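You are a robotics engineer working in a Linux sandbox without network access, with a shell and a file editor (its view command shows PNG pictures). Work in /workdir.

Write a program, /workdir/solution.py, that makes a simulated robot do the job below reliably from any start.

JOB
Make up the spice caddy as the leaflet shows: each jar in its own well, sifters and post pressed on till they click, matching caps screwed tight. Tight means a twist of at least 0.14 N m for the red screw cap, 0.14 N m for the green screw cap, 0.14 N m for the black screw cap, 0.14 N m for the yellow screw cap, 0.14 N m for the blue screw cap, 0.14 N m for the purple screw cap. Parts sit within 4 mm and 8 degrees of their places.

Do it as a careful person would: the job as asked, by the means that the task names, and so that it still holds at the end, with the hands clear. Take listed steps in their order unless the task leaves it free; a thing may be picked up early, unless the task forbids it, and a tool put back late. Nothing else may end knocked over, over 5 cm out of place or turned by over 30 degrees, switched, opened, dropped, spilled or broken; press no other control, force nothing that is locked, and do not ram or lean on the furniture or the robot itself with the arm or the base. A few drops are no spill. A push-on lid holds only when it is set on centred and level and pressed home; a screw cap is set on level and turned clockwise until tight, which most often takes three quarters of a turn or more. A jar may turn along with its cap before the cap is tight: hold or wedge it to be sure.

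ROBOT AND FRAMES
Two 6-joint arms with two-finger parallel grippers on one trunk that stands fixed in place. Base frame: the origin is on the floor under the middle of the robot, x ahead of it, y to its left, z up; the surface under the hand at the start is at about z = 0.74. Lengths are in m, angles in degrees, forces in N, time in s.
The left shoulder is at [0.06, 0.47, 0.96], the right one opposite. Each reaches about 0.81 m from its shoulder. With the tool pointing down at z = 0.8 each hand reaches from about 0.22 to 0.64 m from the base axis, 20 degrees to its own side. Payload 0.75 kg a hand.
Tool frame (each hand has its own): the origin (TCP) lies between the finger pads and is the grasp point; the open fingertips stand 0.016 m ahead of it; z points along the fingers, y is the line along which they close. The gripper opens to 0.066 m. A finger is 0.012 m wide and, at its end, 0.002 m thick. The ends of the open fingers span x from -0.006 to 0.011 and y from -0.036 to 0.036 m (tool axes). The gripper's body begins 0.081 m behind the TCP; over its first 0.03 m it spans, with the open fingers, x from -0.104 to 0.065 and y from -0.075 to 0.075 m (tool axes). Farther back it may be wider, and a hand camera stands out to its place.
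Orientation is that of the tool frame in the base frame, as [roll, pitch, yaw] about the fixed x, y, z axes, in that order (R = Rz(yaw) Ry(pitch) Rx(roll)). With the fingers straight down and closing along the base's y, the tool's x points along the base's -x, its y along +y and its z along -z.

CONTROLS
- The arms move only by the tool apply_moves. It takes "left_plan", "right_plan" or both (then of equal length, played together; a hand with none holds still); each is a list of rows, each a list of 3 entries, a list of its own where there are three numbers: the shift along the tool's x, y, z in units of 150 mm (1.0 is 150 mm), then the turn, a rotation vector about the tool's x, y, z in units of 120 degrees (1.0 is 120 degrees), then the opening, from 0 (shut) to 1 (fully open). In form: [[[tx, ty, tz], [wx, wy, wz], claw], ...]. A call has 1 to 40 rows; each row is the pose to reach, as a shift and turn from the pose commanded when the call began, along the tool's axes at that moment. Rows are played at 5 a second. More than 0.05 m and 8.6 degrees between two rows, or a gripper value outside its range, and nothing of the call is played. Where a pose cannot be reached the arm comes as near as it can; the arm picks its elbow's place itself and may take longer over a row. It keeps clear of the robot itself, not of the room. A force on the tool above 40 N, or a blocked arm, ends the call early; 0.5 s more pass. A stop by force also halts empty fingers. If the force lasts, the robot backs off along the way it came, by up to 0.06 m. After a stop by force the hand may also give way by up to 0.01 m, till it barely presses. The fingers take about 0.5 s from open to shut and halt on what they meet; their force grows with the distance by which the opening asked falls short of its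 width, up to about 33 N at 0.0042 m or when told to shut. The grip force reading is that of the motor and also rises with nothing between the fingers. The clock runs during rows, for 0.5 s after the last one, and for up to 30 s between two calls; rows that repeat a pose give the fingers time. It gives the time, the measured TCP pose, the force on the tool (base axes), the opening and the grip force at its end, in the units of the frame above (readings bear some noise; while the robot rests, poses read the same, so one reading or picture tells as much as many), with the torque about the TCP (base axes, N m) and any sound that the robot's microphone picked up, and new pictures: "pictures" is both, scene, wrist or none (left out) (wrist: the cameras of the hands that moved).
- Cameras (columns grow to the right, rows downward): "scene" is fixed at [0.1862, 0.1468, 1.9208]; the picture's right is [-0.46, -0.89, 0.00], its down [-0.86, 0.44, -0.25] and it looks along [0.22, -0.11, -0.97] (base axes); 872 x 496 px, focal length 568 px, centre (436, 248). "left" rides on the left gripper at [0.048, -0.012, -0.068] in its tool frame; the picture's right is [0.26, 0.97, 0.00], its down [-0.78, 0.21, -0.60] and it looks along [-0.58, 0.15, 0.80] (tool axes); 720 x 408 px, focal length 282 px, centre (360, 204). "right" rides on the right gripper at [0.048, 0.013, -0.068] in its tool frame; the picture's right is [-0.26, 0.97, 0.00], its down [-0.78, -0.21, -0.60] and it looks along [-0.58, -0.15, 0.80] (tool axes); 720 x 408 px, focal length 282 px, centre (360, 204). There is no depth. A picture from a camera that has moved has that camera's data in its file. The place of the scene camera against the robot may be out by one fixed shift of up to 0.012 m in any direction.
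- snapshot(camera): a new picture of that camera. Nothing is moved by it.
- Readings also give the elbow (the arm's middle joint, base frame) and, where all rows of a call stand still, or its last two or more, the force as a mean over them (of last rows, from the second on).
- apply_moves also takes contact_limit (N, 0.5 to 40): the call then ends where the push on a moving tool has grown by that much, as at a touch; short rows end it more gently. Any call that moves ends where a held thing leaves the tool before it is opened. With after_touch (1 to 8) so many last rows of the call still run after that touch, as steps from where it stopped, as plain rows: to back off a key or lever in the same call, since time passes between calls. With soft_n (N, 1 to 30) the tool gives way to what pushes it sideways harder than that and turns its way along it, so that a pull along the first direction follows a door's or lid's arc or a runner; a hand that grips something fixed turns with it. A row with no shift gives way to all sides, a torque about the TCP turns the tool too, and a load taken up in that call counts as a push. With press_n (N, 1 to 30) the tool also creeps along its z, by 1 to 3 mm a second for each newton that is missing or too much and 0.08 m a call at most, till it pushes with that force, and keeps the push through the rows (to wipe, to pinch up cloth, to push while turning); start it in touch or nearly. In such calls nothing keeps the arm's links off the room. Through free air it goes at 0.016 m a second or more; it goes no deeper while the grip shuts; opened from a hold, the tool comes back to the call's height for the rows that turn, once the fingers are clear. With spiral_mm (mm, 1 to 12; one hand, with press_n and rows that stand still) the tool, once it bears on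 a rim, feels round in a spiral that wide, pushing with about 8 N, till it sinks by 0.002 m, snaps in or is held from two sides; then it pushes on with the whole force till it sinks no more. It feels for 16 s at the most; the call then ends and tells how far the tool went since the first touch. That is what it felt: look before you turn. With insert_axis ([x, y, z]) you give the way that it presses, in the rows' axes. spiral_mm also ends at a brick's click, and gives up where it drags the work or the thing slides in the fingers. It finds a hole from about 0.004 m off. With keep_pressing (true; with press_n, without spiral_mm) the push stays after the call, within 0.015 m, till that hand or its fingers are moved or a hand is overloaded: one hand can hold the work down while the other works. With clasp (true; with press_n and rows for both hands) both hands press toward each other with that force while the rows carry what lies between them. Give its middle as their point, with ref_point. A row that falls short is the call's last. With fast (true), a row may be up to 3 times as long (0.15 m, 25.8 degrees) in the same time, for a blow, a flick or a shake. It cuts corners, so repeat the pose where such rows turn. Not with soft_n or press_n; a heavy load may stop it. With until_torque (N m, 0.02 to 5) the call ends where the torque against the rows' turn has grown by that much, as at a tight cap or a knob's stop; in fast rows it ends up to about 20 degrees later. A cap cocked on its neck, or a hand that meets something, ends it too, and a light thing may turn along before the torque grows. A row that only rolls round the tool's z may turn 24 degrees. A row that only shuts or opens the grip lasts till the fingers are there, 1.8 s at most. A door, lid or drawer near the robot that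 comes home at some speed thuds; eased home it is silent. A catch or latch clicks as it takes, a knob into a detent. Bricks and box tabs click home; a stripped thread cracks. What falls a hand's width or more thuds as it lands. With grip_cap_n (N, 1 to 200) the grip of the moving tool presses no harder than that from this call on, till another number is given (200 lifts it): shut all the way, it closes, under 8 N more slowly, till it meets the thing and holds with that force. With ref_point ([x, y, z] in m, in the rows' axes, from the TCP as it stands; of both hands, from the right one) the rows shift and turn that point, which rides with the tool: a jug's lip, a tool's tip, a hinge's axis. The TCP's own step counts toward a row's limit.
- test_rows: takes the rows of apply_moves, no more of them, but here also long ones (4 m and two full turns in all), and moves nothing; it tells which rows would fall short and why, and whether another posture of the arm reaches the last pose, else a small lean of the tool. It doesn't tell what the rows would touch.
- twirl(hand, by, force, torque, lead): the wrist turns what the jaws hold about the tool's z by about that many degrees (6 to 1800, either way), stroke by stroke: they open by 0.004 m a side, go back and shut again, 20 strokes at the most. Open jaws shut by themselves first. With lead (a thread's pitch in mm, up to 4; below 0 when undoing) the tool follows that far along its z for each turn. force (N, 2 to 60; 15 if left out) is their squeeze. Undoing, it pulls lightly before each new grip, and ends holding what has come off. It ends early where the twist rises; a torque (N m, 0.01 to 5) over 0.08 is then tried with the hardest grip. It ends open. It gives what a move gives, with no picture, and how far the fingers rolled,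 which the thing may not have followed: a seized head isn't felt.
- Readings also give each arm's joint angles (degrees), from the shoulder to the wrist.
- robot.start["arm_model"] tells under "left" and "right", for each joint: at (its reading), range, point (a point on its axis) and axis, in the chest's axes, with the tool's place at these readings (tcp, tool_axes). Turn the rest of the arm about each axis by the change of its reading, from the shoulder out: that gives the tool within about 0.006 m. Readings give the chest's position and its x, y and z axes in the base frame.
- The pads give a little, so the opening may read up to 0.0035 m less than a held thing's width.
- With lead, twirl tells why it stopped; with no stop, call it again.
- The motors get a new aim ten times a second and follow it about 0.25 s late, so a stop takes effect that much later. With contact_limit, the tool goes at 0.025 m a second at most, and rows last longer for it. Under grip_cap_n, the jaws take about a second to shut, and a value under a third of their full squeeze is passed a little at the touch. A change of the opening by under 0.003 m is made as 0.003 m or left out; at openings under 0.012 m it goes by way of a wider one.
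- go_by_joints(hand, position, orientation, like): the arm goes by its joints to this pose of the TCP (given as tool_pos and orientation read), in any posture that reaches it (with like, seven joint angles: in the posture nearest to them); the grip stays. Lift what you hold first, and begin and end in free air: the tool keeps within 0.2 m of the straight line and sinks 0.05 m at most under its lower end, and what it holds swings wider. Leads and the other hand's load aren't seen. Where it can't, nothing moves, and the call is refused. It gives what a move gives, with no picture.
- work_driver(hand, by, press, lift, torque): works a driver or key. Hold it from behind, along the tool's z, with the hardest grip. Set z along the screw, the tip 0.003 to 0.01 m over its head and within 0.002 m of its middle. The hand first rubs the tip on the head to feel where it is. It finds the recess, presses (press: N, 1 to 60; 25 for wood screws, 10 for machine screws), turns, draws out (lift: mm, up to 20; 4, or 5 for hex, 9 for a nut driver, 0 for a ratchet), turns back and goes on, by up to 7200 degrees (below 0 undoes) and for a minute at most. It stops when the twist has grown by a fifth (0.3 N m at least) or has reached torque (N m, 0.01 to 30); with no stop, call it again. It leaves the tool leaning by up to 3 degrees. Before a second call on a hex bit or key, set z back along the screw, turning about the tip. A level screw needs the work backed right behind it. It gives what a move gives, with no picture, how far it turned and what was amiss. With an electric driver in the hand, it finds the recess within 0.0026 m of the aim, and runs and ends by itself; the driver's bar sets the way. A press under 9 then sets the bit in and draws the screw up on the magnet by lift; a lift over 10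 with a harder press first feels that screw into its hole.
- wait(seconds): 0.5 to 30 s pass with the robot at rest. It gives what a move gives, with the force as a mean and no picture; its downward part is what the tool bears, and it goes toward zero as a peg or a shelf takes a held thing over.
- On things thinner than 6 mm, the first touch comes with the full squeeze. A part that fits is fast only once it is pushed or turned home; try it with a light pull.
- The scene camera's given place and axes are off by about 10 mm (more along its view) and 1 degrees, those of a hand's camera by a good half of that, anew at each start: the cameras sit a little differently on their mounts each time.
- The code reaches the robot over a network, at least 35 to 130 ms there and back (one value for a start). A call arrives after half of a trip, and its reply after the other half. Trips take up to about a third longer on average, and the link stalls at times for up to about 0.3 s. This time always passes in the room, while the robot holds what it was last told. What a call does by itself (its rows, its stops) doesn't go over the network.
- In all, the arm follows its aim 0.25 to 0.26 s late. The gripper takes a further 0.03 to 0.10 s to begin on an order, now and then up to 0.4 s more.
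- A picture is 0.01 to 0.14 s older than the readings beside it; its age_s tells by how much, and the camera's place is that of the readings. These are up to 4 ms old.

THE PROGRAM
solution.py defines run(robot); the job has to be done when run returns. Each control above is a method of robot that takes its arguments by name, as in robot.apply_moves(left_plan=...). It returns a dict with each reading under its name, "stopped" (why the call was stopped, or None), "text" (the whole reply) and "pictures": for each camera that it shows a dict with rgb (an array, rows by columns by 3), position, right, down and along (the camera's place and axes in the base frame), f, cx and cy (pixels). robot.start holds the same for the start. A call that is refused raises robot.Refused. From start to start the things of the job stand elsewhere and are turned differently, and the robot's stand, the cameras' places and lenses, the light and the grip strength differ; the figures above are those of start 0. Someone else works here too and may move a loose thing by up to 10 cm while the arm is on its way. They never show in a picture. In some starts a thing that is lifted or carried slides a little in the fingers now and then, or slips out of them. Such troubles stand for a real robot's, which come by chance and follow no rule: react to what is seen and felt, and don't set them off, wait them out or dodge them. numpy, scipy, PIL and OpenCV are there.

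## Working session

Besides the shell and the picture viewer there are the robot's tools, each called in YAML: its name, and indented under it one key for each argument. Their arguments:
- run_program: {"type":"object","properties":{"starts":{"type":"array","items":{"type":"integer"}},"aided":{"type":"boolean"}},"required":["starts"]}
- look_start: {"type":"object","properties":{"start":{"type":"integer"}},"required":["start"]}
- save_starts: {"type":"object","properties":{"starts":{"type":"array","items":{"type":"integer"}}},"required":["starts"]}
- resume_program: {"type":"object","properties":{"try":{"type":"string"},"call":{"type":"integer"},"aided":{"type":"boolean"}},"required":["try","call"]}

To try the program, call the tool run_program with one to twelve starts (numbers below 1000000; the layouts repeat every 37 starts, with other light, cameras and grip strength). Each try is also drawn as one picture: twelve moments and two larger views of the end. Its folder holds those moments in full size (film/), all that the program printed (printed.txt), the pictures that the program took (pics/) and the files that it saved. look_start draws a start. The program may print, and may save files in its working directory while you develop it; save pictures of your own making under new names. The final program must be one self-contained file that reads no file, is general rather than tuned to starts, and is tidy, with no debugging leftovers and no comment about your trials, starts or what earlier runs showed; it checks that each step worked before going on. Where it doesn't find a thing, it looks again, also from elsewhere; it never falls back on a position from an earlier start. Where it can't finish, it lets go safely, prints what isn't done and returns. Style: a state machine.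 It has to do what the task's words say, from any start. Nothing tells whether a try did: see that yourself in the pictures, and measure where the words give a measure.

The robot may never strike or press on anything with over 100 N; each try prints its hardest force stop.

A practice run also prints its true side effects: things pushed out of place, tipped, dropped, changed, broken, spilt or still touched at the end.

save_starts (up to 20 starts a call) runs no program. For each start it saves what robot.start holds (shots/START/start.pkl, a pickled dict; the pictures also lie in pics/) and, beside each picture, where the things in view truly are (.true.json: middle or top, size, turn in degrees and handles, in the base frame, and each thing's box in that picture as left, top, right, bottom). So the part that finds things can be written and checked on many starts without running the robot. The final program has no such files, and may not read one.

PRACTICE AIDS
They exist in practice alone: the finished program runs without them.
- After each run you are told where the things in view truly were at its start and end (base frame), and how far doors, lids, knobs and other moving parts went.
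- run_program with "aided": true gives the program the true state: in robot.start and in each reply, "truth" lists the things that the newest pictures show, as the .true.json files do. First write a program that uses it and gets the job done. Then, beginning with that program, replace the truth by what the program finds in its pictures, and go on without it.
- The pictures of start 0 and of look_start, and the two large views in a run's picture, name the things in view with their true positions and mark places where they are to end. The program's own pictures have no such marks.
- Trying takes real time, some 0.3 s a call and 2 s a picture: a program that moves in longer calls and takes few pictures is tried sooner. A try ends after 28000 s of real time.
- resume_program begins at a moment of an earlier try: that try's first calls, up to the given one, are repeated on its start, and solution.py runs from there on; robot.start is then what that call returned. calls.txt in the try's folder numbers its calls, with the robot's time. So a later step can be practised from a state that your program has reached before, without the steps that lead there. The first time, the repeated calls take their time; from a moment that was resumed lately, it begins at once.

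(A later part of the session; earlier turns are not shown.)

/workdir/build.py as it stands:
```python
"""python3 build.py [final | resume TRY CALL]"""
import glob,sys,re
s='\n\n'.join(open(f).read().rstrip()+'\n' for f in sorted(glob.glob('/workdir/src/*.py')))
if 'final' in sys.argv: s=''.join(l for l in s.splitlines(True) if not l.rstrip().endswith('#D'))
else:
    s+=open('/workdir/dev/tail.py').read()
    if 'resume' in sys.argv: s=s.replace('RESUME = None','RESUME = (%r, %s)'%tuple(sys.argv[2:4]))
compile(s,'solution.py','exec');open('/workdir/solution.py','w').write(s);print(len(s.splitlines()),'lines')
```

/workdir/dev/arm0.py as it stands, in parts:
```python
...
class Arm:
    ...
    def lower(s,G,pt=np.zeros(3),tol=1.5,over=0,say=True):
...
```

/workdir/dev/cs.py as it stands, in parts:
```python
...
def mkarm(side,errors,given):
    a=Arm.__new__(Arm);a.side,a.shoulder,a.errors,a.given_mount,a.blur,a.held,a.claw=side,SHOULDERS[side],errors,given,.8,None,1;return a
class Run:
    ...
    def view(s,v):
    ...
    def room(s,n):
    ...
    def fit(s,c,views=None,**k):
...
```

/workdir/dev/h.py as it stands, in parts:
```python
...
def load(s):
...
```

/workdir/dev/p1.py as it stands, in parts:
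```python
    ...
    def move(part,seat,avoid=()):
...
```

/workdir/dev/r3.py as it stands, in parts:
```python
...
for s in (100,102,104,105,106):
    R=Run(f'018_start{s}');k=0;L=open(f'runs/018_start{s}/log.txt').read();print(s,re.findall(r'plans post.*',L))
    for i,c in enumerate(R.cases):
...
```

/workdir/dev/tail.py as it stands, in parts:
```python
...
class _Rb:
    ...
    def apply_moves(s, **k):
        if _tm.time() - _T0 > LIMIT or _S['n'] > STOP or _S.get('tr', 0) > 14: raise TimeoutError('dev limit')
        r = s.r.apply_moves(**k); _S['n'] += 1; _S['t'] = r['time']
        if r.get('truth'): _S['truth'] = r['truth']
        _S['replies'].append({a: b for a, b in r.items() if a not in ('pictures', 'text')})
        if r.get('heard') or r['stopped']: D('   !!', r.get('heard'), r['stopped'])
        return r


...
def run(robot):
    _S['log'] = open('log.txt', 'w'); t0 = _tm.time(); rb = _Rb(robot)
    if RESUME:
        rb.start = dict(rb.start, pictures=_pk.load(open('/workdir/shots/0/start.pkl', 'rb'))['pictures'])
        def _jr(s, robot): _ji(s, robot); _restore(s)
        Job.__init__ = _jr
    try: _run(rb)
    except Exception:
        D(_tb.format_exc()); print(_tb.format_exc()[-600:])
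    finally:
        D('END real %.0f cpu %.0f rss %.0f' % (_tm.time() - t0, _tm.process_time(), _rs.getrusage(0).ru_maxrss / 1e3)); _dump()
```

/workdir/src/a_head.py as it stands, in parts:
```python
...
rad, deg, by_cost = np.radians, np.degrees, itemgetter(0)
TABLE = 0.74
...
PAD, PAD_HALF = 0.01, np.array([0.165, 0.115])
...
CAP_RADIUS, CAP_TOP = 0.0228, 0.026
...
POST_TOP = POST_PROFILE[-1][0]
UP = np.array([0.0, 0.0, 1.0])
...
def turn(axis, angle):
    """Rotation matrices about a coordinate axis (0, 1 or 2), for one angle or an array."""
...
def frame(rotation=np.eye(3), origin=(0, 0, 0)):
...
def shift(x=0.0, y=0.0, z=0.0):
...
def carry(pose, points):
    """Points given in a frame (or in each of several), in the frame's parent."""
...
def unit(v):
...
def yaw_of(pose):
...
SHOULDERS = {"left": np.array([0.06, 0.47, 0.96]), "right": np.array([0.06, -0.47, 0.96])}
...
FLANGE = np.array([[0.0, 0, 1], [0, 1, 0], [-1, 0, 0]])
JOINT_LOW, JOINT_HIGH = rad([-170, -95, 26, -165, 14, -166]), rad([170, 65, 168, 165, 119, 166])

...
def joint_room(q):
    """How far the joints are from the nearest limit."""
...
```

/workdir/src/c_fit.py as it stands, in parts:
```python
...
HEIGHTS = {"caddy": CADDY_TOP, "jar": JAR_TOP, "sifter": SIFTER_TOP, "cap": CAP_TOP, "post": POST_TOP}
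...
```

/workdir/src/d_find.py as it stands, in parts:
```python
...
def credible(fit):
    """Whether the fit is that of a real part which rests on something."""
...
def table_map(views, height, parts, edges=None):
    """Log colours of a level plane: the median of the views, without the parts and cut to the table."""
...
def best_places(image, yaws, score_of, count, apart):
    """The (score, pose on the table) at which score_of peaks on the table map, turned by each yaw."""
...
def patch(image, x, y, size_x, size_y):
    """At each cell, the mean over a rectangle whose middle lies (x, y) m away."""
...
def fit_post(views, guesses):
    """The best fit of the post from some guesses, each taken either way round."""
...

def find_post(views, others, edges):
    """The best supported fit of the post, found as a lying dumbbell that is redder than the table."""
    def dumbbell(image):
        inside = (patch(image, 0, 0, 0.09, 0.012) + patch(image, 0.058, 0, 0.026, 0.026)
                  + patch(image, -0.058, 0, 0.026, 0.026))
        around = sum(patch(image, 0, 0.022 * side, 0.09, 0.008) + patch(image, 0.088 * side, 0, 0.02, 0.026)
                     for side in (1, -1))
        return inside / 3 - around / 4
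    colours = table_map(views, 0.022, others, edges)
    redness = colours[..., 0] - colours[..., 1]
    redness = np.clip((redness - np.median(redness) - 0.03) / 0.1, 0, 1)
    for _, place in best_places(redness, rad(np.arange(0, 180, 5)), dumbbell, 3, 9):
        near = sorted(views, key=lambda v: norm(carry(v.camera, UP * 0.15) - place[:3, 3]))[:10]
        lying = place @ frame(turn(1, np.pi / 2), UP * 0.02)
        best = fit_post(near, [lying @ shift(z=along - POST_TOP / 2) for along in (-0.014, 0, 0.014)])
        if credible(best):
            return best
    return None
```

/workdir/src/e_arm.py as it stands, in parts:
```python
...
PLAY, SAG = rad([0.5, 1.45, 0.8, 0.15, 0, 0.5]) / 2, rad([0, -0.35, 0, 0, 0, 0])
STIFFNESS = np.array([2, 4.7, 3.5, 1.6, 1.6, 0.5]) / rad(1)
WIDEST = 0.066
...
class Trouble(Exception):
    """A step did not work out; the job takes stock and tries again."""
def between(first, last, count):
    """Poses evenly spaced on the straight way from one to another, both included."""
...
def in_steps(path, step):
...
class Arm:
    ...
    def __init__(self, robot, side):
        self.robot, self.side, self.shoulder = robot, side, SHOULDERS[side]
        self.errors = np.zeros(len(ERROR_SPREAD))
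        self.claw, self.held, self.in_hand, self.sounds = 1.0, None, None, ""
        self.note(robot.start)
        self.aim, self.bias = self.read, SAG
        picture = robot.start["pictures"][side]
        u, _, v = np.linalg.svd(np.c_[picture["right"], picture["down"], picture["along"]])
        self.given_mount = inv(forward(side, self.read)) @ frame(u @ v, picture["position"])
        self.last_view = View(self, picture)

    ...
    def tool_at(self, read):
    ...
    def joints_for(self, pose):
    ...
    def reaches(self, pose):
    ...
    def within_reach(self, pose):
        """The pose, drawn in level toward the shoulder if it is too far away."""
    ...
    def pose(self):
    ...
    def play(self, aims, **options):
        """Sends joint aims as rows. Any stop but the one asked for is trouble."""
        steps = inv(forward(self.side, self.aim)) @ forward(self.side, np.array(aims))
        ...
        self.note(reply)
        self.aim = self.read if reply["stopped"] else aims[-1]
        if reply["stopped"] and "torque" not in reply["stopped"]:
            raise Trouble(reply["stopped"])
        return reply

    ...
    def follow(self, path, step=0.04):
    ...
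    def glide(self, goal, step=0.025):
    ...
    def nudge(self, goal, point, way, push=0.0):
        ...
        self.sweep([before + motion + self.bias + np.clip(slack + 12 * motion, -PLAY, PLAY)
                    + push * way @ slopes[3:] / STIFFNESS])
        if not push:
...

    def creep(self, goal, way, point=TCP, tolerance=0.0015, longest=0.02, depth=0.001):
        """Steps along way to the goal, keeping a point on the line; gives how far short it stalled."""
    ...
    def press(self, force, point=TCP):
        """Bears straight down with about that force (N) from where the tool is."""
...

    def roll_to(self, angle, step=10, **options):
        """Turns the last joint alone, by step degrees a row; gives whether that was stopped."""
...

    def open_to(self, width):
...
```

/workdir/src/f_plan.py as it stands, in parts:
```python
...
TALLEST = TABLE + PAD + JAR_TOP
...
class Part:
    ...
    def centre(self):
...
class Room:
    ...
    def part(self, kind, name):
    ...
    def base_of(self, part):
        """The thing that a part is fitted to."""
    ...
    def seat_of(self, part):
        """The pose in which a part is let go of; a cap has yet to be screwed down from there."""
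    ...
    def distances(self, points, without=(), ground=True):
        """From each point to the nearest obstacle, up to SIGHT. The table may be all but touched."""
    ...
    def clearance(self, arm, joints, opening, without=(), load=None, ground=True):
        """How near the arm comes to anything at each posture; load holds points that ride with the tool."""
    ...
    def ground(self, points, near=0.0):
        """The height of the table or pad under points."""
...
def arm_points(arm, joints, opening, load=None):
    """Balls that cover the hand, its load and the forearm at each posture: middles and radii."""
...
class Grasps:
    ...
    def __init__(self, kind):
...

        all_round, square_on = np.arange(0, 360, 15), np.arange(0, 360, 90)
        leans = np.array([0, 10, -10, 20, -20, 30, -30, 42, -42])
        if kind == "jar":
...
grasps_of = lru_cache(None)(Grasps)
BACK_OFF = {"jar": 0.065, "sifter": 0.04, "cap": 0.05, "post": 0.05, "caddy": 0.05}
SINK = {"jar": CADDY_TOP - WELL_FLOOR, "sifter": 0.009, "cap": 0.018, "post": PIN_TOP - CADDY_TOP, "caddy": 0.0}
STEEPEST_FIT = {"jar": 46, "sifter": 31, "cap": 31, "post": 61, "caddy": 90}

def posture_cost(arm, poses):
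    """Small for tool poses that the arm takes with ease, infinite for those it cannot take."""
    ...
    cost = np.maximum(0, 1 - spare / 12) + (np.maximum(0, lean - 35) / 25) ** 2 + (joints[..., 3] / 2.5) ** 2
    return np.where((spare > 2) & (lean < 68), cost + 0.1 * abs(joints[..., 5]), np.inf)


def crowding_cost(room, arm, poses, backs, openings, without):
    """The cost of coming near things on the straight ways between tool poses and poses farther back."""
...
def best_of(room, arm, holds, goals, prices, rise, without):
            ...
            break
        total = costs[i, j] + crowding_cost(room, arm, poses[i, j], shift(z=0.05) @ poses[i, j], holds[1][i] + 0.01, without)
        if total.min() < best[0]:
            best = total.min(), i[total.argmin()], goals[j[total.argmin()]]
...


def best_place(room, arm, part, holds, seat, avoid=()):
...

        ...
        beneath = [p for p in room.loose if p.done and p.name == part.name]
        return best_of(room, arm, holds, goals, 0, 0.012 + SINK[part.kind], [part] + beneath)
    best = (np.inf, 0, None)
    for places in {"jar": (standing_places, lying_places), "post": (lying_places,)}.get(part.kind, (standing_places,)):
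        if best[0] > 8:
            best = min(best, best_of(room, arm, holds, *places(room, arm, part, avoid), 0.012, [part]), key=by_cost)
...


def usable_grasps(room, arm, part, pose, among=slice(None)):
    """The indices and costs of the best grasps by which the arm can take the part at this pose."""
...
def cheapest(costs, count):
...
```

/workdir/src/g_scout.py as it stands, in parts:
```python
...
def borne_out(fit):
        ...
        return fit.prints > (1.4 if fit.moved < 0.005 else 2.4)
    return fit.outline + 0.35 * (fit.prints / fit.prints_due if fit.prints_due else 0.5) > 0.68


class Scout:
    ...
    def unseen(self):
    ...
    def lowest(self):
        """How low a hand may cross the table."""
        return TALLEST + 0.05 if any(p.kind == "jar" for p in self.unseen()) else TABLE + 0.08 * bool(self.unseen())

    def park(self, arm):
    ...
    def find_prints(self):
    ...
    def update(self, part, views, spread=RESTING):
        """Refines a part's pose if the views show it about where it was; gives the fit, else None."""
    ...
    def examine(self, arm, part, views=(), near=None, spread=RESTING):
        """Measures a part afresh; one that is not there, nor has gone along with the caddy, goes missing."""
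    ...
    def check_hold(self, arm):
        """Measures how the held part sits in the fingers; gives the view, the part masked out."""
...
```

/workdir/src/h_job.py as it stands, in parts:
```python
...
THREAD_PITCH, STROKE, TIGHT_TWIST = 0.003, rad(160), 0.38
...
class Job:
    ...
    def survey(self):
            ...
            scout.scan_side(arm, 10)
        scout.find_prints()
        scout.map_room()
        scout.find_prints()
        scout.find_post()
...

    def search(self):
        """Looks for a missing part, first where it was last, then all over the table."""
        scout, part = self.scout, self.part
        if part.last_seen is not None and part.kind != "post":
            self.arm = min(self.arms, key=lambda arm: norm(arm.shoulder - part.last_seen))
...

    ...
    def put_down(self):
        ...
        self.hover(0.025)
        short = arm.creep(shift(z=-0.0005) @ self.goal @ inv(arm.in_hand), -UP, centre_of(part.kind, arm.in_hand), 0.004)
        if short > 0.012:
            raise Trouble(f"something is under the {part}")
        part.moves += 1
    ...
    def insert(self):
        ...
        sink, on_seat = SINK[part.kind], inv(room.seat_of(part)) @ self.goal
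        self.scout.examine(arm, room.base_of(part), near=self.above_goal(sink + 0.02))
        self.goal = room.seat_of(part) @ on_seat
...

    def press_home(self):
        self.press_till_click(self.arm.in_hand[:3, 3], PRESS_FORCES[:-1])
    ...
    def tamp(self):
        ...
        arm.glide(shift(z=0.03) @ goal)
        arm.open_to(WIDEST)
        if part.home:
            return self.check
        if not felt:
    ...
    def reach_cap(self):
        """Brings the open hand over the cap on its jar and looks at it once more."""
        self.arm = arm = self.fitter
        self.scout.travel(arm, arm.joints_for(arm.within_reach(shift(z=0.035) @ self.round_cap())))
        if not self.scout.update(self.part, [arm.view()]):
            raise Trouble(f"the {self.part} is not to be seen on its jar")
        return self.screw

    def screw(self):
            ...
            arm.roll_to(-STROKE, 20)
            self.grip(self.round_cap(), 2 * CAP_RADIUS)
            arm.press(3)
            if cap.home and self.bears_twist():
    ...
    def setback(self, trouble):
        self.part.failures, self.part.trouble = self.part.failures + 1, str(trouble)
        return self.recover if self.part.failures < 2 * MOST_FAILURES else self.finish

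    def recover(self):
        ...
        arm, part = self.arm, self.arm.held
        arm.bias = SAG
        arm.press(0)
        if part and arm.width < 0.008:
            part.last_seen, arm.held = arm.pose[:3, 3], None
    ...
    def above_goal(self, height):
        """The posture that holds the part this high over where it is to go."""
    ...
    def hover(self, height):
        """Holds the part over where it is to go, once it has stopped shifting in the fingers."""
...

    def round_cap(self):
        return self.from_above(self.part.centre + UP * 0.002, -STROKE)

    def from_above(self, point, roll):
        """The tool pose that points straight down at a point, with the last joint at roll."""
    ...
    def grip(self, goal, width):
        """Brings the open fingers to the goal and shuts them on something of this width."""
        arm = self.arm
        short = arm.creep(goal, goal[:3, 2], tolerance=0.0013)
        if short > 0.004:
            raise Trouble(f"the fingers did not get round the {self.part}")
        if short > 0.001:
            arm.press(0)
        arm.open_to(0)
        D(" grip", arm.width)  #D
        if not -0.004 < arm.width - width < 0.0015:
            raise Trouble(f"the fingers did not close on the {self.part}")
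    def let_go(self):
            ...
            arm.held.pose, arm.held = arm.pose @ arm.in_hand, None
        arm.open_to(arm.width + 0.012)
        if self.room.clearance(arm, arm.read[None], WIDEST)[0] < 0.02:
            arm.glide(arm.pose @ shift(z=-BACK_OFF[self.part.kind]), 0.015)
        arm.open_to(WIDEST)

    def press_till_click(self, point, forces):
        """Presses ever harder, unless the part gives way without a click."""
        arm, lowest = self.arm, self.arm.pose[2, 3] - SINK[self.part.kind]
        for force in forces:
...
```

View /workdir/v/q.png

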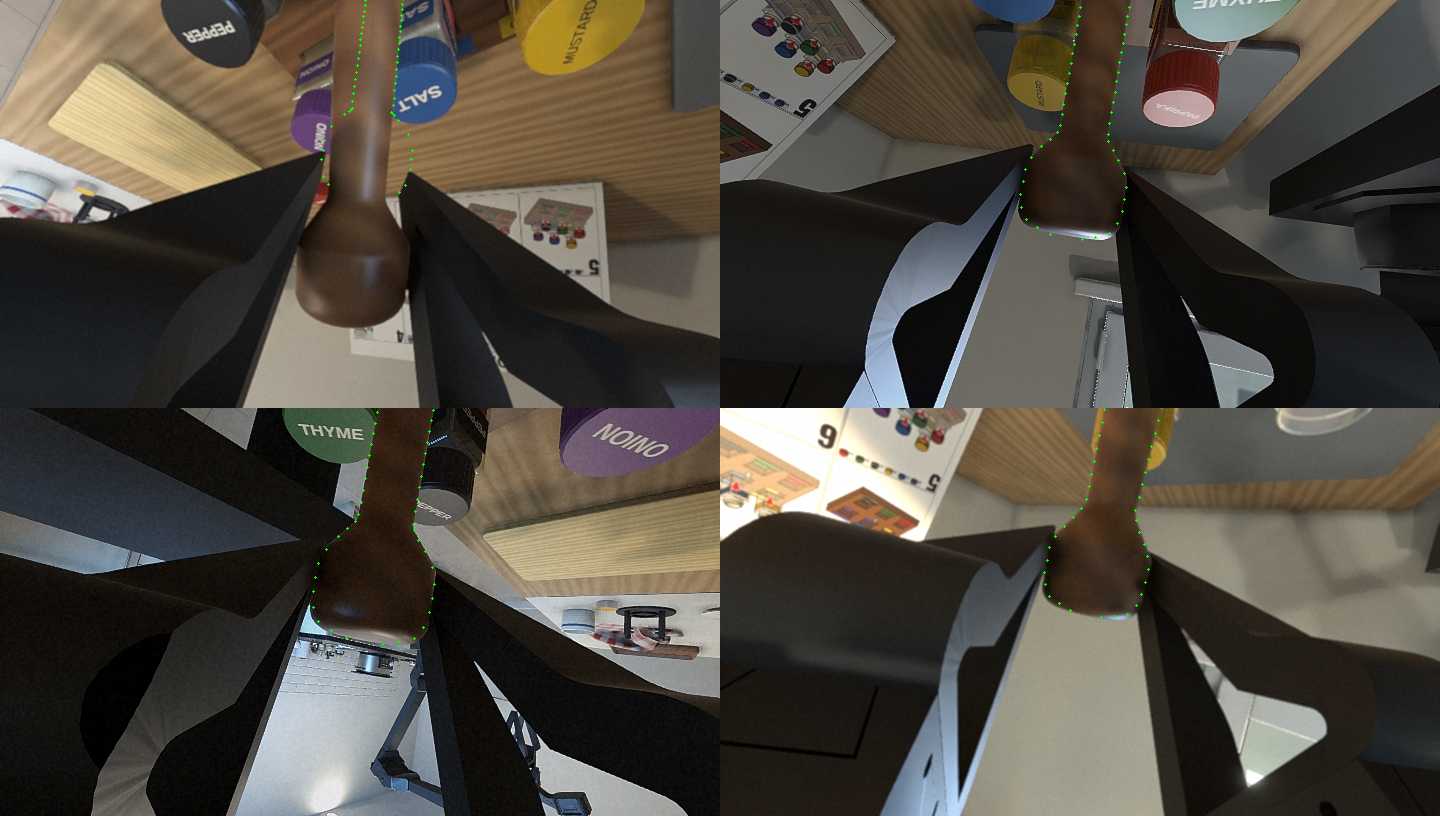

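```bash
cd /workdir; python3 dev/lg.py 018_start100 1535 1572 | grep -v "route margin" | cut -c1-150; echo; python3 dev/lg.py 018_start104 1735 1752| cut -c1-150; echo; python3 dev/lg.py 018_start104 390 410 s| cut -c1-150; python3 dev/lg.py 018_start104 403 408 r pepper; echo;  python3 dev/lg.py 018_start103 345 432 | cut -c1-150 | grep -v creep; python3 dev/lg.py 018_start103 428 435 r
```

```text
1536 update post p0.0/0.0 o0.93/65 w1 [0.5805 0.4177 0.7662] t89.8 #172 moved [ 0.4 -2.6 -0.3]
1536 plans post [(1.6, 'left', 45, True)]
1541 update post p0.0/0.0 o0.92/135 w2 [0.58 0.417 0.7666] t90.0 #173 moved [-0.5 -0.6 0.6]
1548 creep 31.2/1.3 11.9/2.4 5.5/0.6 2.0/0.8 -0.5/1.4 -0.8/0.8 [-3. 2. 1.]
1549 grip 0.0302
1551 hold post p0.0/0.0 o0.80/36 w1 [0.5816 0.4159 0.7917] t89.3 #174 slid [ 0.1 -0.7 -0.2 -0.2 0.2 0.7] 0.0302
1555 update caddy p3.0/5.0 o0.00/0 w2 [0.4128 0.1397 0.7586] t0.7 err[ 6 -4 0] tt0 #175 moved [-1.1 1.3 3.3]
1557 update caddy p5.0/7.0 o0.00/0 w3 [0.4124 0.1397 0.758 ] t0.6 err[ 5 -4 0] tt0 #176 moved [-0.5 0.1 -0.5]
1559 hold post p0.0/0.0 o0.47/69 w1 [0.3833 0.1175 0.8913] t23.8 #178 slid [ -3.2 -23.7 -2.9 -10.9 2. 8.2] 0.0264
1559 TROUBLE post the post is not to be seen in the hand
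1562 hold post p0.0/0.0 o0.56/48 w1 [0.3849 0.1205 0.8972] t17.6 #180 slid [ -0.4 -17.6 -1.8 0.9 1.5 23.5] 0.0264
1566 update caddy p3.5/6.5 o0.00/0 w2 [0.4126 0.1399 0.7583] t0.2 err[ 6 -4 0] tt0 #181 moved [0.1 0.2 0.2]
1569 update caddy p5.0/8.0 o0.00/0 w3 [0.4125 0.1398 0.7584] t0.1 err[ 5 -4 0] tt0 #182 moved [-0.2 -0.1 0.1]
1571 hold post p0.0/0.0 o0.43/51 w0 [0.4132 0.1384 0.8925] t1.6 #184 slid [-0.5 -1.6 -0.1 -2.8 0. -6. ] 0.0264
1571 TROUBLE post the post is not to be seen in the hand

1738 creep 32.9/3.1 16.5/0.6 5.5/2.4 3.3/0.7 0.6/0.1 [-5. 0. 3.]
1739 grip 0.0303
1741 hold post p0.0/0.0 o0.83/31 w1 [0.5723 0.5496 0.781 ] t84.1 #226 slid [-0.2 -0.7 -0.7 -0.2 0.7 4. ] 0.0303
1745 update caddy p1.5/1.5 o0.00/0 w2 [0.4119 0.1568 0.7586] t0.1 err[-2 3 0] tt0 #227 moved [ 0.2 -0.2 0.1]
1747 update caddy p3.5/3.5 o0.00/0 w3 [0.4118 0.1568 0.7585] t0.4 err[-2 3 0] tt0 #228 moved [-0.2 0. -0.1]
1749 update caddy p5.0/5.0 o0.00/0 w4 [0.4119 0.1568 0.7579] t0.1 err[-2 3 -1] tt0 #229 moved [ 0.2 -0. -0.6]
1751 !! None stopped in row 1 (left hand): the held thing left the tool; the commanded pose is now the measured one
1751 TROUBLE post stopped in row 1 (left hand): the held thing left the tool; the commanded pose is now the measured one

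392 creep 13.9/0.7 6.3/0.5 3.2/0.5 1.0/0.6 [ 1. -1. 5.]
392 STATE release thyme jar left
396 STATE check thyme jar left
400 update thyme jar p0.9/1.0 o0.79/72 w2 [0.3692 0.141 0.8013] t1.5 err[-1 2 -1] tt0 #54 moved [ 1.7 -0.5 -0.8]
400 check thyme jar aside 2.2 high -0.8 tilt 1.5 False
400 STATE choose thyme jar left
400 STATE plan pepper jar left
400 plans pepper jar [(11.3, 'left', 120, False)]
400 STATE approach pepper jar left
404 update pepper jar p2.0/2.0 o0.90/58 w2 [0.2821 0.5935 0.7608] t90.1 err[-5 2 -1] tt90 #55 moved [-0.9 0.1 -0.9]
405 STATE take pepper jar left
407 !! None stopped in row 1 (left hand): the force on the tool passed its limit at 47 N (the readings are from after the stop); the commanded pose is
407 TROUBLE pepper jar stopped in row 1 (left hand): the force on the tool passed its limit at 47 N (the readings are from after the stop); the comman
407 STATE recover pepper jar left
403 [1.6, 7.4, 142.6, -43.7, 44.5, -42.7] [0.2936, 0.5603, 0.8156] [3, 0, 2] 0.04 0.0659 ([0.287, 0.591, 0.762], -79.0, 90)
404 [1.6, 7.7, 142.6, -43.8, 44.4, -42.5] [0.2931, 0.5603, 0.815] [1, 0, 3] 0.02 0.0659 ([0.287, 0.591, 0.762], -79.0, 90)
405 [1.6, 7.7, 142.7, -43.8, 44.4, -42.5] [0.293, 0.5603, 0.815] [1, 0, 2] -0.01 0.0659 ([0.287, 0.591, 0.762], -79.0, 90)
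406 [-0.5, 11.1, 143.4, -48.6, 40.6, -39.1] [0.2922, 0.5697, 0.7985] [1, -1, 5] 0.01 0.0659 ([0.323, 0.576, 0.762], -149.0, 90)
407 [-1.2, 12.0, 143.6, -54.0, 39.2, -33.9] [0.2993, 0.5772, 0.7963] [-1, -1, 3] -0.02 0.0659 ([0.33, 0.585, 0.762], -96.0, 90)
408 [-1.2, 11.9, 143.5, -53.7, 39.3, -34.2] [0.299, 0.577, 0.7966] [0, 0, 1] 0.0 0.0659 ([0.33, 0.585, 0.762], 1.0, 90)

351 update mustard jar p1.0/1.0 o0.74/94 w2 [0.4805 0.2548 0.8016] t0.9 err[ 9 -2 0] tt0 #27 moved [0.3 0.5 0.7]
351 check mustard jar aside 1.0 high -0.0 tilt 0.9 False
351 plans salt jar [(14.7, 'left', 120, False)]
355 update salt jar p2.0/2.0 o0.85/48 w2 [0.7206 0.5177 0.7594] t88.9 err[12 -3 -3] tt90 #28 moved [ 1.7 1. -3.4]
364 grip 0.0429
366 hold salt jar p0.8/1.0 o0.00/0 w1 [0.7231 0.521 0.7771] t82.4 err[16 -1 -2] tt90 #30 slid [ 0.8 -6.6 -0.4 -4.1 1. 0.6] 0.0429
366 TROUBLE salt jar the salt jar is not to be seen in the hand
369 hold salt jar p0.8/1.0 o0.00/0 w1 [0.7152 0.5159 0.7834] t86.2 err[16 -1 -3] tt94 #32 slid [ 0.8 -6.4 -0.4 -4.2 1. 0.7] 0.0429
369 TROUBLE salt jar the salt jar is not to be seen in the hand
372 hold salt jar p0.8/1.0 o0.00/0 w1 [0.7091 0.5097 0.7921] t89.3 err[16 -1 -3] tt97 #34 slid [ 0.8 -6.5 -0.4 -4.2 1. 0.6] 0.0429
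372 TROUBLE salt jar the salt jar is not to be seen in the hand
404 found salt jar p5.0/5.0 o0.93/175 w4 [0.4964 0.5085 0.771 ] t90.3 err[10 -3 -1] tt90 #-1
404 plans salt jar [(7.4, 'left', 60, False)]
409 update salt jar p2.0/2.0 o0.88/63 w2 [0.4966 0.5091 0.7696] t90.3 err[11 -2 -2] tt90 #35 moved [-0.1 1. -1.9]
418 grip 0.0429
420 hold salt jar p0.5/0.5 o0.81/21 w1 [0.4948 0.5074 0.7906] t90.9 err[11 -2 0] tt90 #36 slid [ 0.1 0.1 0.1 0.5 0. -1.1] 0.0429
420 route margin 0.0003 True 62 [0.021 0.017] [[0.5, 0.51, 0.79], [0.51, 0.48, 0.83]]
423 hold salt jar p0.5/0.5 o0.73/22 w1 [0.508 0.4758 0.8254] t3.3 err[10 -1 -2] tt1 #37 slid [-1.1 2.9 -1.1 1. 0.6 0.5] 0.0429
425 hold salt jar p0.5/0.5 o0.77/22 w1 [0.509 0.477 0.8256] t1.1 err[10 0 -2] tt3 #38 slid [-0.6 1.2 -0.4 0.5 0.3 0.1] 0.0429
431 !! None stopped in row 5 (left hand): the arm was blocked (hand on something outside); the commanded pose is now the measured one
431 TROUBLE salt jar stopped in row 5 (left hand): the arm was blocked (hand on something outside); the commanded pose is now the measured one
428 [-22.5, 36.0, 117.9, 94.2, 60.9, -154.9] [0.5061, 0.4665, 0.8169] [-3, -2, 2] 0.05 0.0429
429 [-22.5, 36.0, 117.9, 94.5, 60.9, -155.0] [0.5068, 0.467, 0.817] [1, 2, -3] -0.05 0.0429
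430 [-22.5, 36.0, 117.9, 94.7, 60.9, -155.0] [0.5073, 0.4672, 0.8173] [2, 1, -3] -0.06 0.055
431 [-25.5, 32.1, 121.8, 87.9, 64.0, -153.5] [0.4749, 0.469, 0.8314] [-3, 0, 1] -0.11 0.055
432 [-25.5, 32.1, 121.8, 88.3, 64.0, -154.0] [0.4762, 0.4693, 0.832] [0, 0, -1] -0.01 0.055
433 [-25.4, 32.1, 121.8, 88.6, 64.0, -154.0] [0.477, 0.4694, 0.8324] [-2, 0, 0] -0.02 0.055
434 [-25.4, 32.1, 121.8, 88.9, 64.0, -154.4] [0.4779, 0.4695, 0.833] [-2, 0, -1] -0.01 0.0659
435 [-26.6, 29.4, 124.7, 82.1, 67.4, -153.2] [0.4465, 0.4594, 0.8422] [-2, 0, 1] -0.02 0.0659
```

```bash
cd /workdir; cat > dev/r4.py <<'E'
exec(open('/workdir/dev/cs.py').read())
for s,n,k,nm in ((100,1494,'cap','PAPRIKA'),(101,742,'sifter','PEPPER')):
    R=Run(f'018_start{s}');room,arms=R.room(n);p=room.part(k,nm);arm=arms[0];G=grasps_of(k);print(s,p.centre.round(3),'leaflet',room.leaflet.pose[:2,3].round(3),deg(yaw_of(room.leaflet.pose)).round(),'r',norm((p.centre-arm.shoulder)[:2]).round(3),[(q.pose[:2,3].round(3),deg(yaw_of(q.pose)).round()) for q in room.pads])
    P=p.pose@G.poses;B=P@shift(z=-BACK_OFF[k]);c=np.where(arm.reaches(B),G.costs+posture_cost(arm,P),np.inf);ch=cheapest(c,12);print(np.isfinite(c).sum(),usable_grasps(room,arm,p,p.pose))
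    for i in ch:
        q=arm.joints_for(P[[i]]);pts,r=arm_points(arm,q,G.openings[i]);d=room.distances(pts,[p],False)-r;j=d.argmin()
        print(G.pitches[i],c[i].round(1),'clear',d.min().round(4),carry(inv(P[i]),pts[0,j]).round(3),'above',(pts[...,2]-r-room.ground(pts,.005)).min().round(4),deg(q[0]).round())
E
python3 dev/r4.py
```

```text
100 [ 0.676 -0.131  0.753] leaflet [0.764 0.072] -14.0 r 0.703 [(array([0.512, 0.412]), np.float64(10.0)), (array([ 0.508, -0.296]), np.float64(0.0))]
0 (array([], dtype=int64), array([], dtype=float64))
101 [ 0.745 -0.318  0.746] leaflet [0.692 0.096] 0.0 r 0.701 [(array([ 0.456, -0.236]), np.float64(0.0)), (array([0.44, 0.46]), np.float64(3.0))]
0 (array([], dtype=int64), array([], dtype=float64))
```

```bash
cd /workdir; cat >> dev/r4.py <<'E'
    J=arm.joints_for(P);o=np.argsort(-joint_room(J))[:8:2]
    for i in o: print(G.pitches[i],deg(J[i]).round(),deg(arm.joints_for(B[i])).round())
print(ST['arm_model']['right'])
E
python3 dev/r4.py | cut -c1-1500
```

```text
100 [ 0.676 -0.131  0.753] leaflet [0.764 0.072] -14.0 r 0.703 [(array([0.512, 0.412]), np.float64(10.0)), (array([ 0.508, -0.296]), np.float64(0.0))]
0 (array([], dtype=int64), array([], dtype=float64))
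42 [28. 65. 50.  8. 25. -9.] [ 28.  53.  67.  10.  20. -12.]
42 [  32.   66.   49.  -21.   27. -149.] [  33.   54.   65.  -27.   23. -142.]
42 [ 32.  66.  48. -21.  28.  30.] [ 33.  54.  65. -27.  24.  37.]
42 [ 25.  67.  46.  31.  32. 137.] [ 23.  55.  63.  37.  28. 129.]
101 [ 0.745 -0.318  0.746] leaflet [0.692 0.096] 0.0 r 0.701 [(array([ 0.456, -0.236]), np.float64(0.0)), (array([0.44, 0.46]), np.float64(3.0))]
0 (array([], dtype=int64), array([], dtype=float64))
42 [  15.   63.   54.  -22.   24. -148.] [  15.   54.   67.  -27.   20. -143.]
42 [ 11.  64.  53.  12.  23. -14.] [ 10.  54.  66.  16.  20. -18.]
42 [ 11.  63.  55.  13.  22. 165.] [ 10.  54.  68.  17.  19. 161.]
42 [ 15.  64.  53. -21.  25.  30.] [ 15.  55.  66. -25.  21.  35.]
{'at': [40.92, 8.73, 0.0, 80.91, 0.12, 91.61, 40.68], 'range': [[-175.0, 175.0], [-104.0, 70.0], [0.0, 0.0], [2.0, 178.0], [-175.0, 175.0], [-105.0, 126.0], [-175.0, 175.0]], 'point': [[0.06, -0.47, -0.0481], [0.06, -0.47, 0.0], [0.06, -0.47, 0.0], [0.1389, -0.4016, 0.2875], [0.29, -0.2706, 0.2887], [0.3656, -0.2051, 0.2894], [0.3637, -0.2065, 0.1846]], 'axis': [[0.0, 0.0, 1.0], [-0.6549, 0.7557, 0.0], [0.0, 0.0, 0.0], [-0.6549, 0.7557, 0.0], [0.7557, 0.6549, 0.0062], [-0.655, 0.7557, 0.0021], [-0.0179, -0.0127, -0.9998]], 'slides': [False, False, False, False, False, False, False], 'tcp': [0.3621, -0.2077, 0.0897], 'tool_axes': [[-0.9998, -0.0033, 0.0171], [-0.0035, 0.9999, -0.0127], [-0.0171, -0.0127, -0.9998]]}
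```

```bash
cd /workdir; python3 - <<'E'
import glob,json,numpy as np
rows=[]
for d in glob.glob('shots/*'):
    seen={}
    for f in glob.glob(d+'/pics/*.true.json'):
        j=json.load(open(f));j=j if isinstance(j,list) else j.get('things',j)
        for t in j:
            if any(k in t['name'] for k in ('jar','sifter','cap','post')) and 'centre' in t: seen[tuple(t['centre'])]=t
    for c,t in seen.items():
        rows.append((round(min(np.hypot(c[0]-.06,c[1]-s) for s in (.47,-.47)),3),d[6:],t['name'],c,t.get('tilt')))
rows.sort(reverse=True);print(len(rows),len(glob.glob('shots/*')))
for r in rows[:16]:print(*r)
E
```

```text
555 37
0.717 20 sifter (0.702, -0.151, 0.746) 0
0.714 13 square onion jar (0.763, 0.343, 0.769) 90
0.702 26 red screw cap (0.671, -0.125, 0.753) 0
0.698 24 sifter (0.705, -0.204, 0.746) 0
0.697 27 sifter (0.742, -0.326, 0.746) 0
0.693 36 sifter (0.743, -0.353, 0.746) 0
0.692 12 sifter (0.722, -0.267, 0.746) 0
0.689 0 sifter (0.713, -0.25, 0.746) 0
0.686 18 sifter (0.619, -0.072, 0.746) 0
0.682 14 square paprika jar (0.724, 0.316, 0.762) 90
0.674 7 black screw cap (0.716, -0.314, 0.753) 0
0.671 11 green screw cap (0.614, -0.092, 0.753) 0
0.67 27 green screw cap (0.62, -0.102, 0.753) 0
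0.668 28 red screw cap (0.651, -0.158, 0.753) 0
0.664 5 red screw cap (0.717, -0.374, 0.753) 0
0.664 26 green screw cap (0.71, -0.336, 0.753) 0
```

```bash
cd /workdir; python3 - <<'E'
from dev.ed import *
sub('a','rad([170, 65, 168,','rad([170, 70, 168,')
sub('f','[0, 10, -10, 20, -20, 30, -30, 42, -42]','[0, 10, -10, 20, -20, 30, -30, 39, -39, 46, -46]')
sub('f','"cap": 31, "post": 61,','"cap": 31, "post": 16,')
sub('f','''    for places in {"jar": (standing_places, lying_places), "post": (lying_places,)}.get(part.kind, (standing_places,)):
''','''    for places in (standing_places, lying_places) if part.kind in ("jar", "post") else (standing_places,):
''')
sub('f','''        total = costs[i, j] + crowding_cost(room, arm, poses[i, j], shift(z=0.05) @ poses[i, j], holds[1][i] + 0.01, without)
''','''        backs = shift(z=0.05) @ poses[i, j], poses[i, j] @ shift(z=-0.05)
        total = costs[i, j] + np.maximum(*(crowding_cost(room, arm, poses[i, j], back, holds[1][i] + 0.01, without)
                                           for back in backs))
''')
sub('f','''    return np.where((spare > 2) & (lean < 68)''','''    cost += sum(2 * np.exp(-(norm(joints - posture, axis=-1) / rad(35)) ** 2) for posture in arm.shunned[-4:])
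    return np.where((spare > 2) & (lean < 68)''')
sub('f','''STEEPEST_FIT =''','''HOVER = {"jar": 0.045, "sifter": 0.025, "cap": 0.034, "post": 0.115, "caddy": 0.012}
STEEPEST_FIT =''')
sub('f','goals, 0, 0.012 + SINK[part.kind], [part]','goals, 0, HOVER[part.kind] - 0.004, [part]')
sub('e','''self.sounds = 1.0, None, None, ""
''','''self.sounds = 1.0, None, None, ""
        self.shunned, self.way_back = [], None
''')
sub('e','''        self.aim = self.read if reply["stopped"] else aims[-1]
        if reply["stopped"] and "torque" not in reply["stopped"]:
            raise Trouble(reply["stopped"])
''','''        first, self.aim = self.aim, self.read if reply["stopped"] else aims[-1]
        if reply["stopped"] and "torque" not in reply["stopped"]:
            path = in_steps(np.r_[[first], aims] - self.bias, rad(0.5))
            reached = norm(path - self.read, axis=1).argmin()
            self.way_back = path[max(0, reached - 12):reached + 1][::-1]
            raise Trouble(reply["stopped"])
''')
sub('e','''                    + push * way @ slopes[3:] / STIFFNESS])''','''                    + push * way @ slopes[3:] / STIFFNESS], 0.009)''')
sub('e','''    def roll_to(''','''    def ease_off(self):
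        """Stops pushing, and goes a little way back if something stopped the last move."""
        way_back, self.way_back, self.bias = self.way_back, None, SAG
        if way_back is None:
            self.press(0)
        else:
            self.follow(way_back, 0.012)

    def roll_to(''')
sub('g','return fit.outline + 0.35 * (fit.prints / fit.prints_due if fit.prints_due else 0.5) > 0.68','''prints = fit.prints / fit.prints_due if fit.prints_due else 0.5
    return (fit.edges + 2.3) / (fit.edges_due + 5) + 0.35 * prints > 0.69''')
cut('d','def find_post(','','''def find_post(views, others, edges):
    """The best supported fit of the post, found as a lying dumbbell or a raised knob, redder than the table."""
    def dumbbell(image):
        inside = (patch(image, 0, 0, 0.09, 0.012) + patch(image, 0.058, 0, 0.026, 0.026)
                  + patch(image, -0.058, 0, 0.026, 0.026))
        around = sum(patch(image, 0, 0.022 * side, 0.09, 0.008) + patch(image, 0.088 * side, 0, 0.02, 0.026)
                     for side in (1, -1))
        return inside / 3 - around / 4

    def knob(image):
        return patch(image, 0, 0, 0.022, 0.022) - patch(image, 0, 0, 0.08, 0.08)

    lying = [frame(turn(1, np.pi / 2), UP * 0.02) @ shift(z=along - POST_TOP / 2) for along in (-0.014, 0, 0.014)]
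    for height, yaws, shape, guesses in ((0.022, range(0, 180, 5), dumbbell, lying), (0.133, [0], knob, [shift(z=PAD / 2)])):
        colours = table_map(views, height, others, edges)
        redness = colours[..., 0] - colours[..., 1]
        redness = np.clip((redness - np.median(redness) - 0.03) / 0.1, 0, 1)
        for _, place in best_places(redness, rad(yaws), shape, 3, 9):
            near = sorted(views, key=lambda v: norm(carry(v.camera, UP * 0.15) - place[:3, 3]))[:10]
            best = fit_post(near, place @ guesses)
            if credible(best):
                return best
    return None
''')
sub('g','''        return TALLEST + 0.05 if any(p.kind == "jar" for p in self.unseen()) else TABLE + 0.08 * bool(self.unseen())
''','''        return max([0.0] + [TABLE + PAD + min(HEIGHTS[p.kind] + 0.05, 0.175) for p in self.unseen()])
''')
sub('h','''        if part.last_seen is not None and part.kind != "post":''','''        if part.last_seen is not None:''')
sub('h','''                scout.find_prints()
                if part.pose''','''                scout.find_prints()
                scout.find_post()
                if part.pose''')
cut('h','''        self.scout.examine(arm, room.base_of(part), near''','    def press_home(','''        self.scout.examine(arm, room.base_of(part), near=self.above_goal(HOVER[part.kind]))
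        self.goal = room.seat_of(part) @ on_seat
        self.hover(HOVER[part.kind])
        if part.kind == "post":
            self.lower(HOVER["post"] - 0.022, tolerance=0.002, depth=0.005)
        for aside in ((0, 0), (0, 0), (.0025, 0), (-.0025, 0), (0, .0025), (0, -.0025)):
            self.goal = shift(*aside) @ room.seat_of(part) @ on_seat
            self.lower(sink + 0.002, tolerance=0.0011, depth=0.002)
            high = self.lower(sink - 0.005, tolerance=0.0018, longest=0.004)
            if high < sink - 0.0025 and not arm.clicked:
                high = self.lower(-0.001, tolerance=0.004, longest=0.008)
            if high < (sink - 0.006 if part.kind == "post" else 0.005) or arm.clicked:
                return self.press_home if part.kind in ("sifter", "post") else self.release
            arm.glide(shift(z=sink + 0.012) @ self.goal @ inv(arm.in_hand), 0.012)
            self.scout.check_hold(arm)
        arm.glide(arm.tool_at(self.above_goal(HOVER[part.kind])), 0.012)
        raise Trouble(f"the {part} does not go in")

''')
cut('h','''        short = arm.creep(shift(z=-0.0005)''','''            raise Trouble(f"something is under''','''        if self.lower(-0.0005, tolerance=0.004) > 0.012:
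''')
sub('h','''    def round_cap(self):
        return self.from_above(self.part.centre + UP * 0.002, -STROKE)
''','''    def lower(self, height, **care):
        """Lowers the held part to this height over where it is to go; gives the height it got to."""
        arm = self.arm
        return height + arm.creep(shift(z=height) @ self.goal @ inv(arm.in_hand), -UP, arm.in_hand[:3, 3], **care)

    def round_cap(self):
        """The tool pose that begins a stroke, with the fingertips clear of the jar's shoulders."""
        return self.from_above(self.part.centre + UP * 0.007, -STROKE) @ shift(x=-0.001)
''')
cut('h','''        if not self.scout.update(self.part, [arm.view()]):''','        return self.screw','')
sub('h','"""Brings the open hand over the cap on its jar and looks at it once more."""','"""Brings the open hand over the cap on its jar."""')
sub('h','''            self.grip(self.round_cap(), 2 * CAP_RADIUS)
''','''            if not self.scout.update(cap, [arm.view()]):
                raise Trouble(f"the {cap} is not to be seen on its jar")
            self.grip(self.round_cap(), 2 * CAP_RADIUS)
''')
sub('h','''        if short > 0.001:
            arm.press(0)
''','''        if short > 0.001:
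            arm.press(0)
        if short < -0.003:
            arm.creep(goal, -goal[:3, 2], tolerance=0.0013, depth=0.002)
''')
sub('h','''        self.part.failures, self.part.trouble = self.part.failures + 1, str(trouble)
''','''        self.part.failures, self.part.trouble = self.part.failures + 1, str(trouble)
        self.arm.shunned.append(self.arm.read)
''')
sub('h','''        arm.bias = SAG
        arm.press(0)
        if part and''','''        arm.ease_off()
        if part and''')
cut('h','''        arm.open_to(arm.width + 0.012)
''','''        arm.open_to(WIDEST)

    def press_till''','''        arm.open_to(arm.width + 0.012)
        if room.clearance(arm, arm.read[None], WIDEST)[0] < 0.02:
            ways = unit(UP * np.array([[0], [1], [9]]) - arm.pose[:3, 2]) * BACK_OFF[self.part.kind]
            ends = [arm.within_reach(shift(*way) @ arm.pose) for way in ways]
            clear = [room.clearance(arm, arm.joints_for(between(arm.pose, end, 5)[1:]), arm.width, [self.part]).min()
                     for end in ends]
            arm.glide(ends[np.argmax(np.minimum(clear, 0.012) - (0, 0.003, 0.005))], 0.015)
''')
sub('h','''        arm = self.arm
        arm.press(0)
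        if arm.held:''','''        arm, room = self.arm, self.room
        arm.press(0)
        if arm.held:''')
sub('dev/cs.py','a.held,a.claw=side,SHOULDERS[side],errors,given,.8,None,1','a.held,a.claw,a.shunned=side,SHOULDERS[side],errors,given,.8,None,1,[]')
sub('dev/tail.py',"print(_tb.format_exc()[-600:])","print(_tb.format_exc()[-100:])")
sub('dev/tail.py',"_S.get('tr', 0) > 14","_S.get('tr', 0) > 20")
E
python3 build.py && python3 dev/lint.py; sed -i '/^    J=arm/,$d' dev/r4.py; python3 dev/r4.py | cut -c1-200 | grep -v clear; timeout 300 python3 -u dev/p1.py 54 60 38 2>&1 | cut -c1-400
```

```text
2344 lines
unused []
long lines 23
100 [ 0.676 -0.131  0.753] leaflet [0.764 0.072] -14.0 r 0.703 [(array([0.512, 0.412]), np.float64(10.0)), (array([ 0.508, -0.296]), np.float64(0.0))]
14 (array([432, 170, 454, 436, 433, 171, 455, 174, 437, 175, 481, 219]), array([3.37011023, 3.50831867, 3.82592407, 4.25749863, 4.27011023, 4.40831867, 4.69168229, 4.71661179, 5.15749862, 5.61661179, 
101 [ 0.745 -0.318  0.746] leaflet [0.692 0.096] 0.0 r 0.701 [(array([ 0.456, -0.236]), np.float64(0.0)), (array([0.44, 0.46]), np.float64(3.0))]
22 (array([520, 498,  14, 236, 521, 499,  15, 502,  18, 237, 480, 503,  19, 481, 280, 281]), array([3.37430077, 3.43674311, 3.69364718, 3.88847846, 4.27430077, 4.33674311, 4.59364718, 4.70471099, 4.71
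route margin 0.0004 True 0 [0.022 0.014] [[0.35, 0.04, 0.89], [0.46, 0.52, 0.89]]
38 [-0.15  0.05] 0 r0.570 jpeL45> cL10> caddy0 jonL0 jsaL90_ jsaL45 jmuL0 jpeL0 jthL0 jpaL120_ jpaL45 sR20 sR0> sL0 sR0> sL10 sR10 sR20 cL0 cR0> cL10 cR0> cL10 cR20 cR20 cR10> cL10 pL45> pL0 64s
54 [-0.18  0.09] -12 r0.571 jpeL0> jthL0> sR0> caddy20 jonL0 jsaL0 jmuL0 jpeL0 jthL0 jpaL15 sR20 sR0> sL10 sR0> sL10 sR10 sL20 cR20 cR10> cL10 cR0> cL10 cR10 cR30 cR30> cL10 pL60> pL0 52s
60 [-0.11  0.1 ] 0 r0.571 jsaL0> jthL60> jpaL0> sL0> cL10> pL105_ caddy0 jonL0 jsaL0 jmuL0 jpeL30 jthL0 jpaL0 sR0> sL10 sR0> sL10 sR0> sL10 sR10 sL0 sL20 cR0> cL10 cR30> cL10 cR0> cL10 cR10 cR0> cL10 cL0 pL90_ pL45> pL0 86s
```

```bash
cd /workdir; cat > dev/sm.py <<'E'
"""python3 dev/sm.py RUNPREFIX : troubles of a batch"""
import glob,sys,re
for d in sorted(glob.glob(f'/workdir/runs/{sys.argv[1]}*')):
    print('==',d.split('/')[-1]);last=None
    for l in open(d+'/log.txt'):
        if re.search('TROUBLE|END|Error',l) or ('!!' in l and not re.search('torque grew|snap|stopped in',l)):
            n,_,t=l.rstrip().split(' ',2) if l[0].isdigit() else ('','',l.rstrip())
            t=t.replace('TROUBLE ','').split('; the comm')[0][:130]
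            if t!=last: print(' ',n,t)
            else: print('   ',n,'"')
            last=t
E
free -m
```

```text
               total        used        free      shared  buff/cache   available
Mem:            3984         386        3581          13         272        3598
Swap:              0           0           0
```

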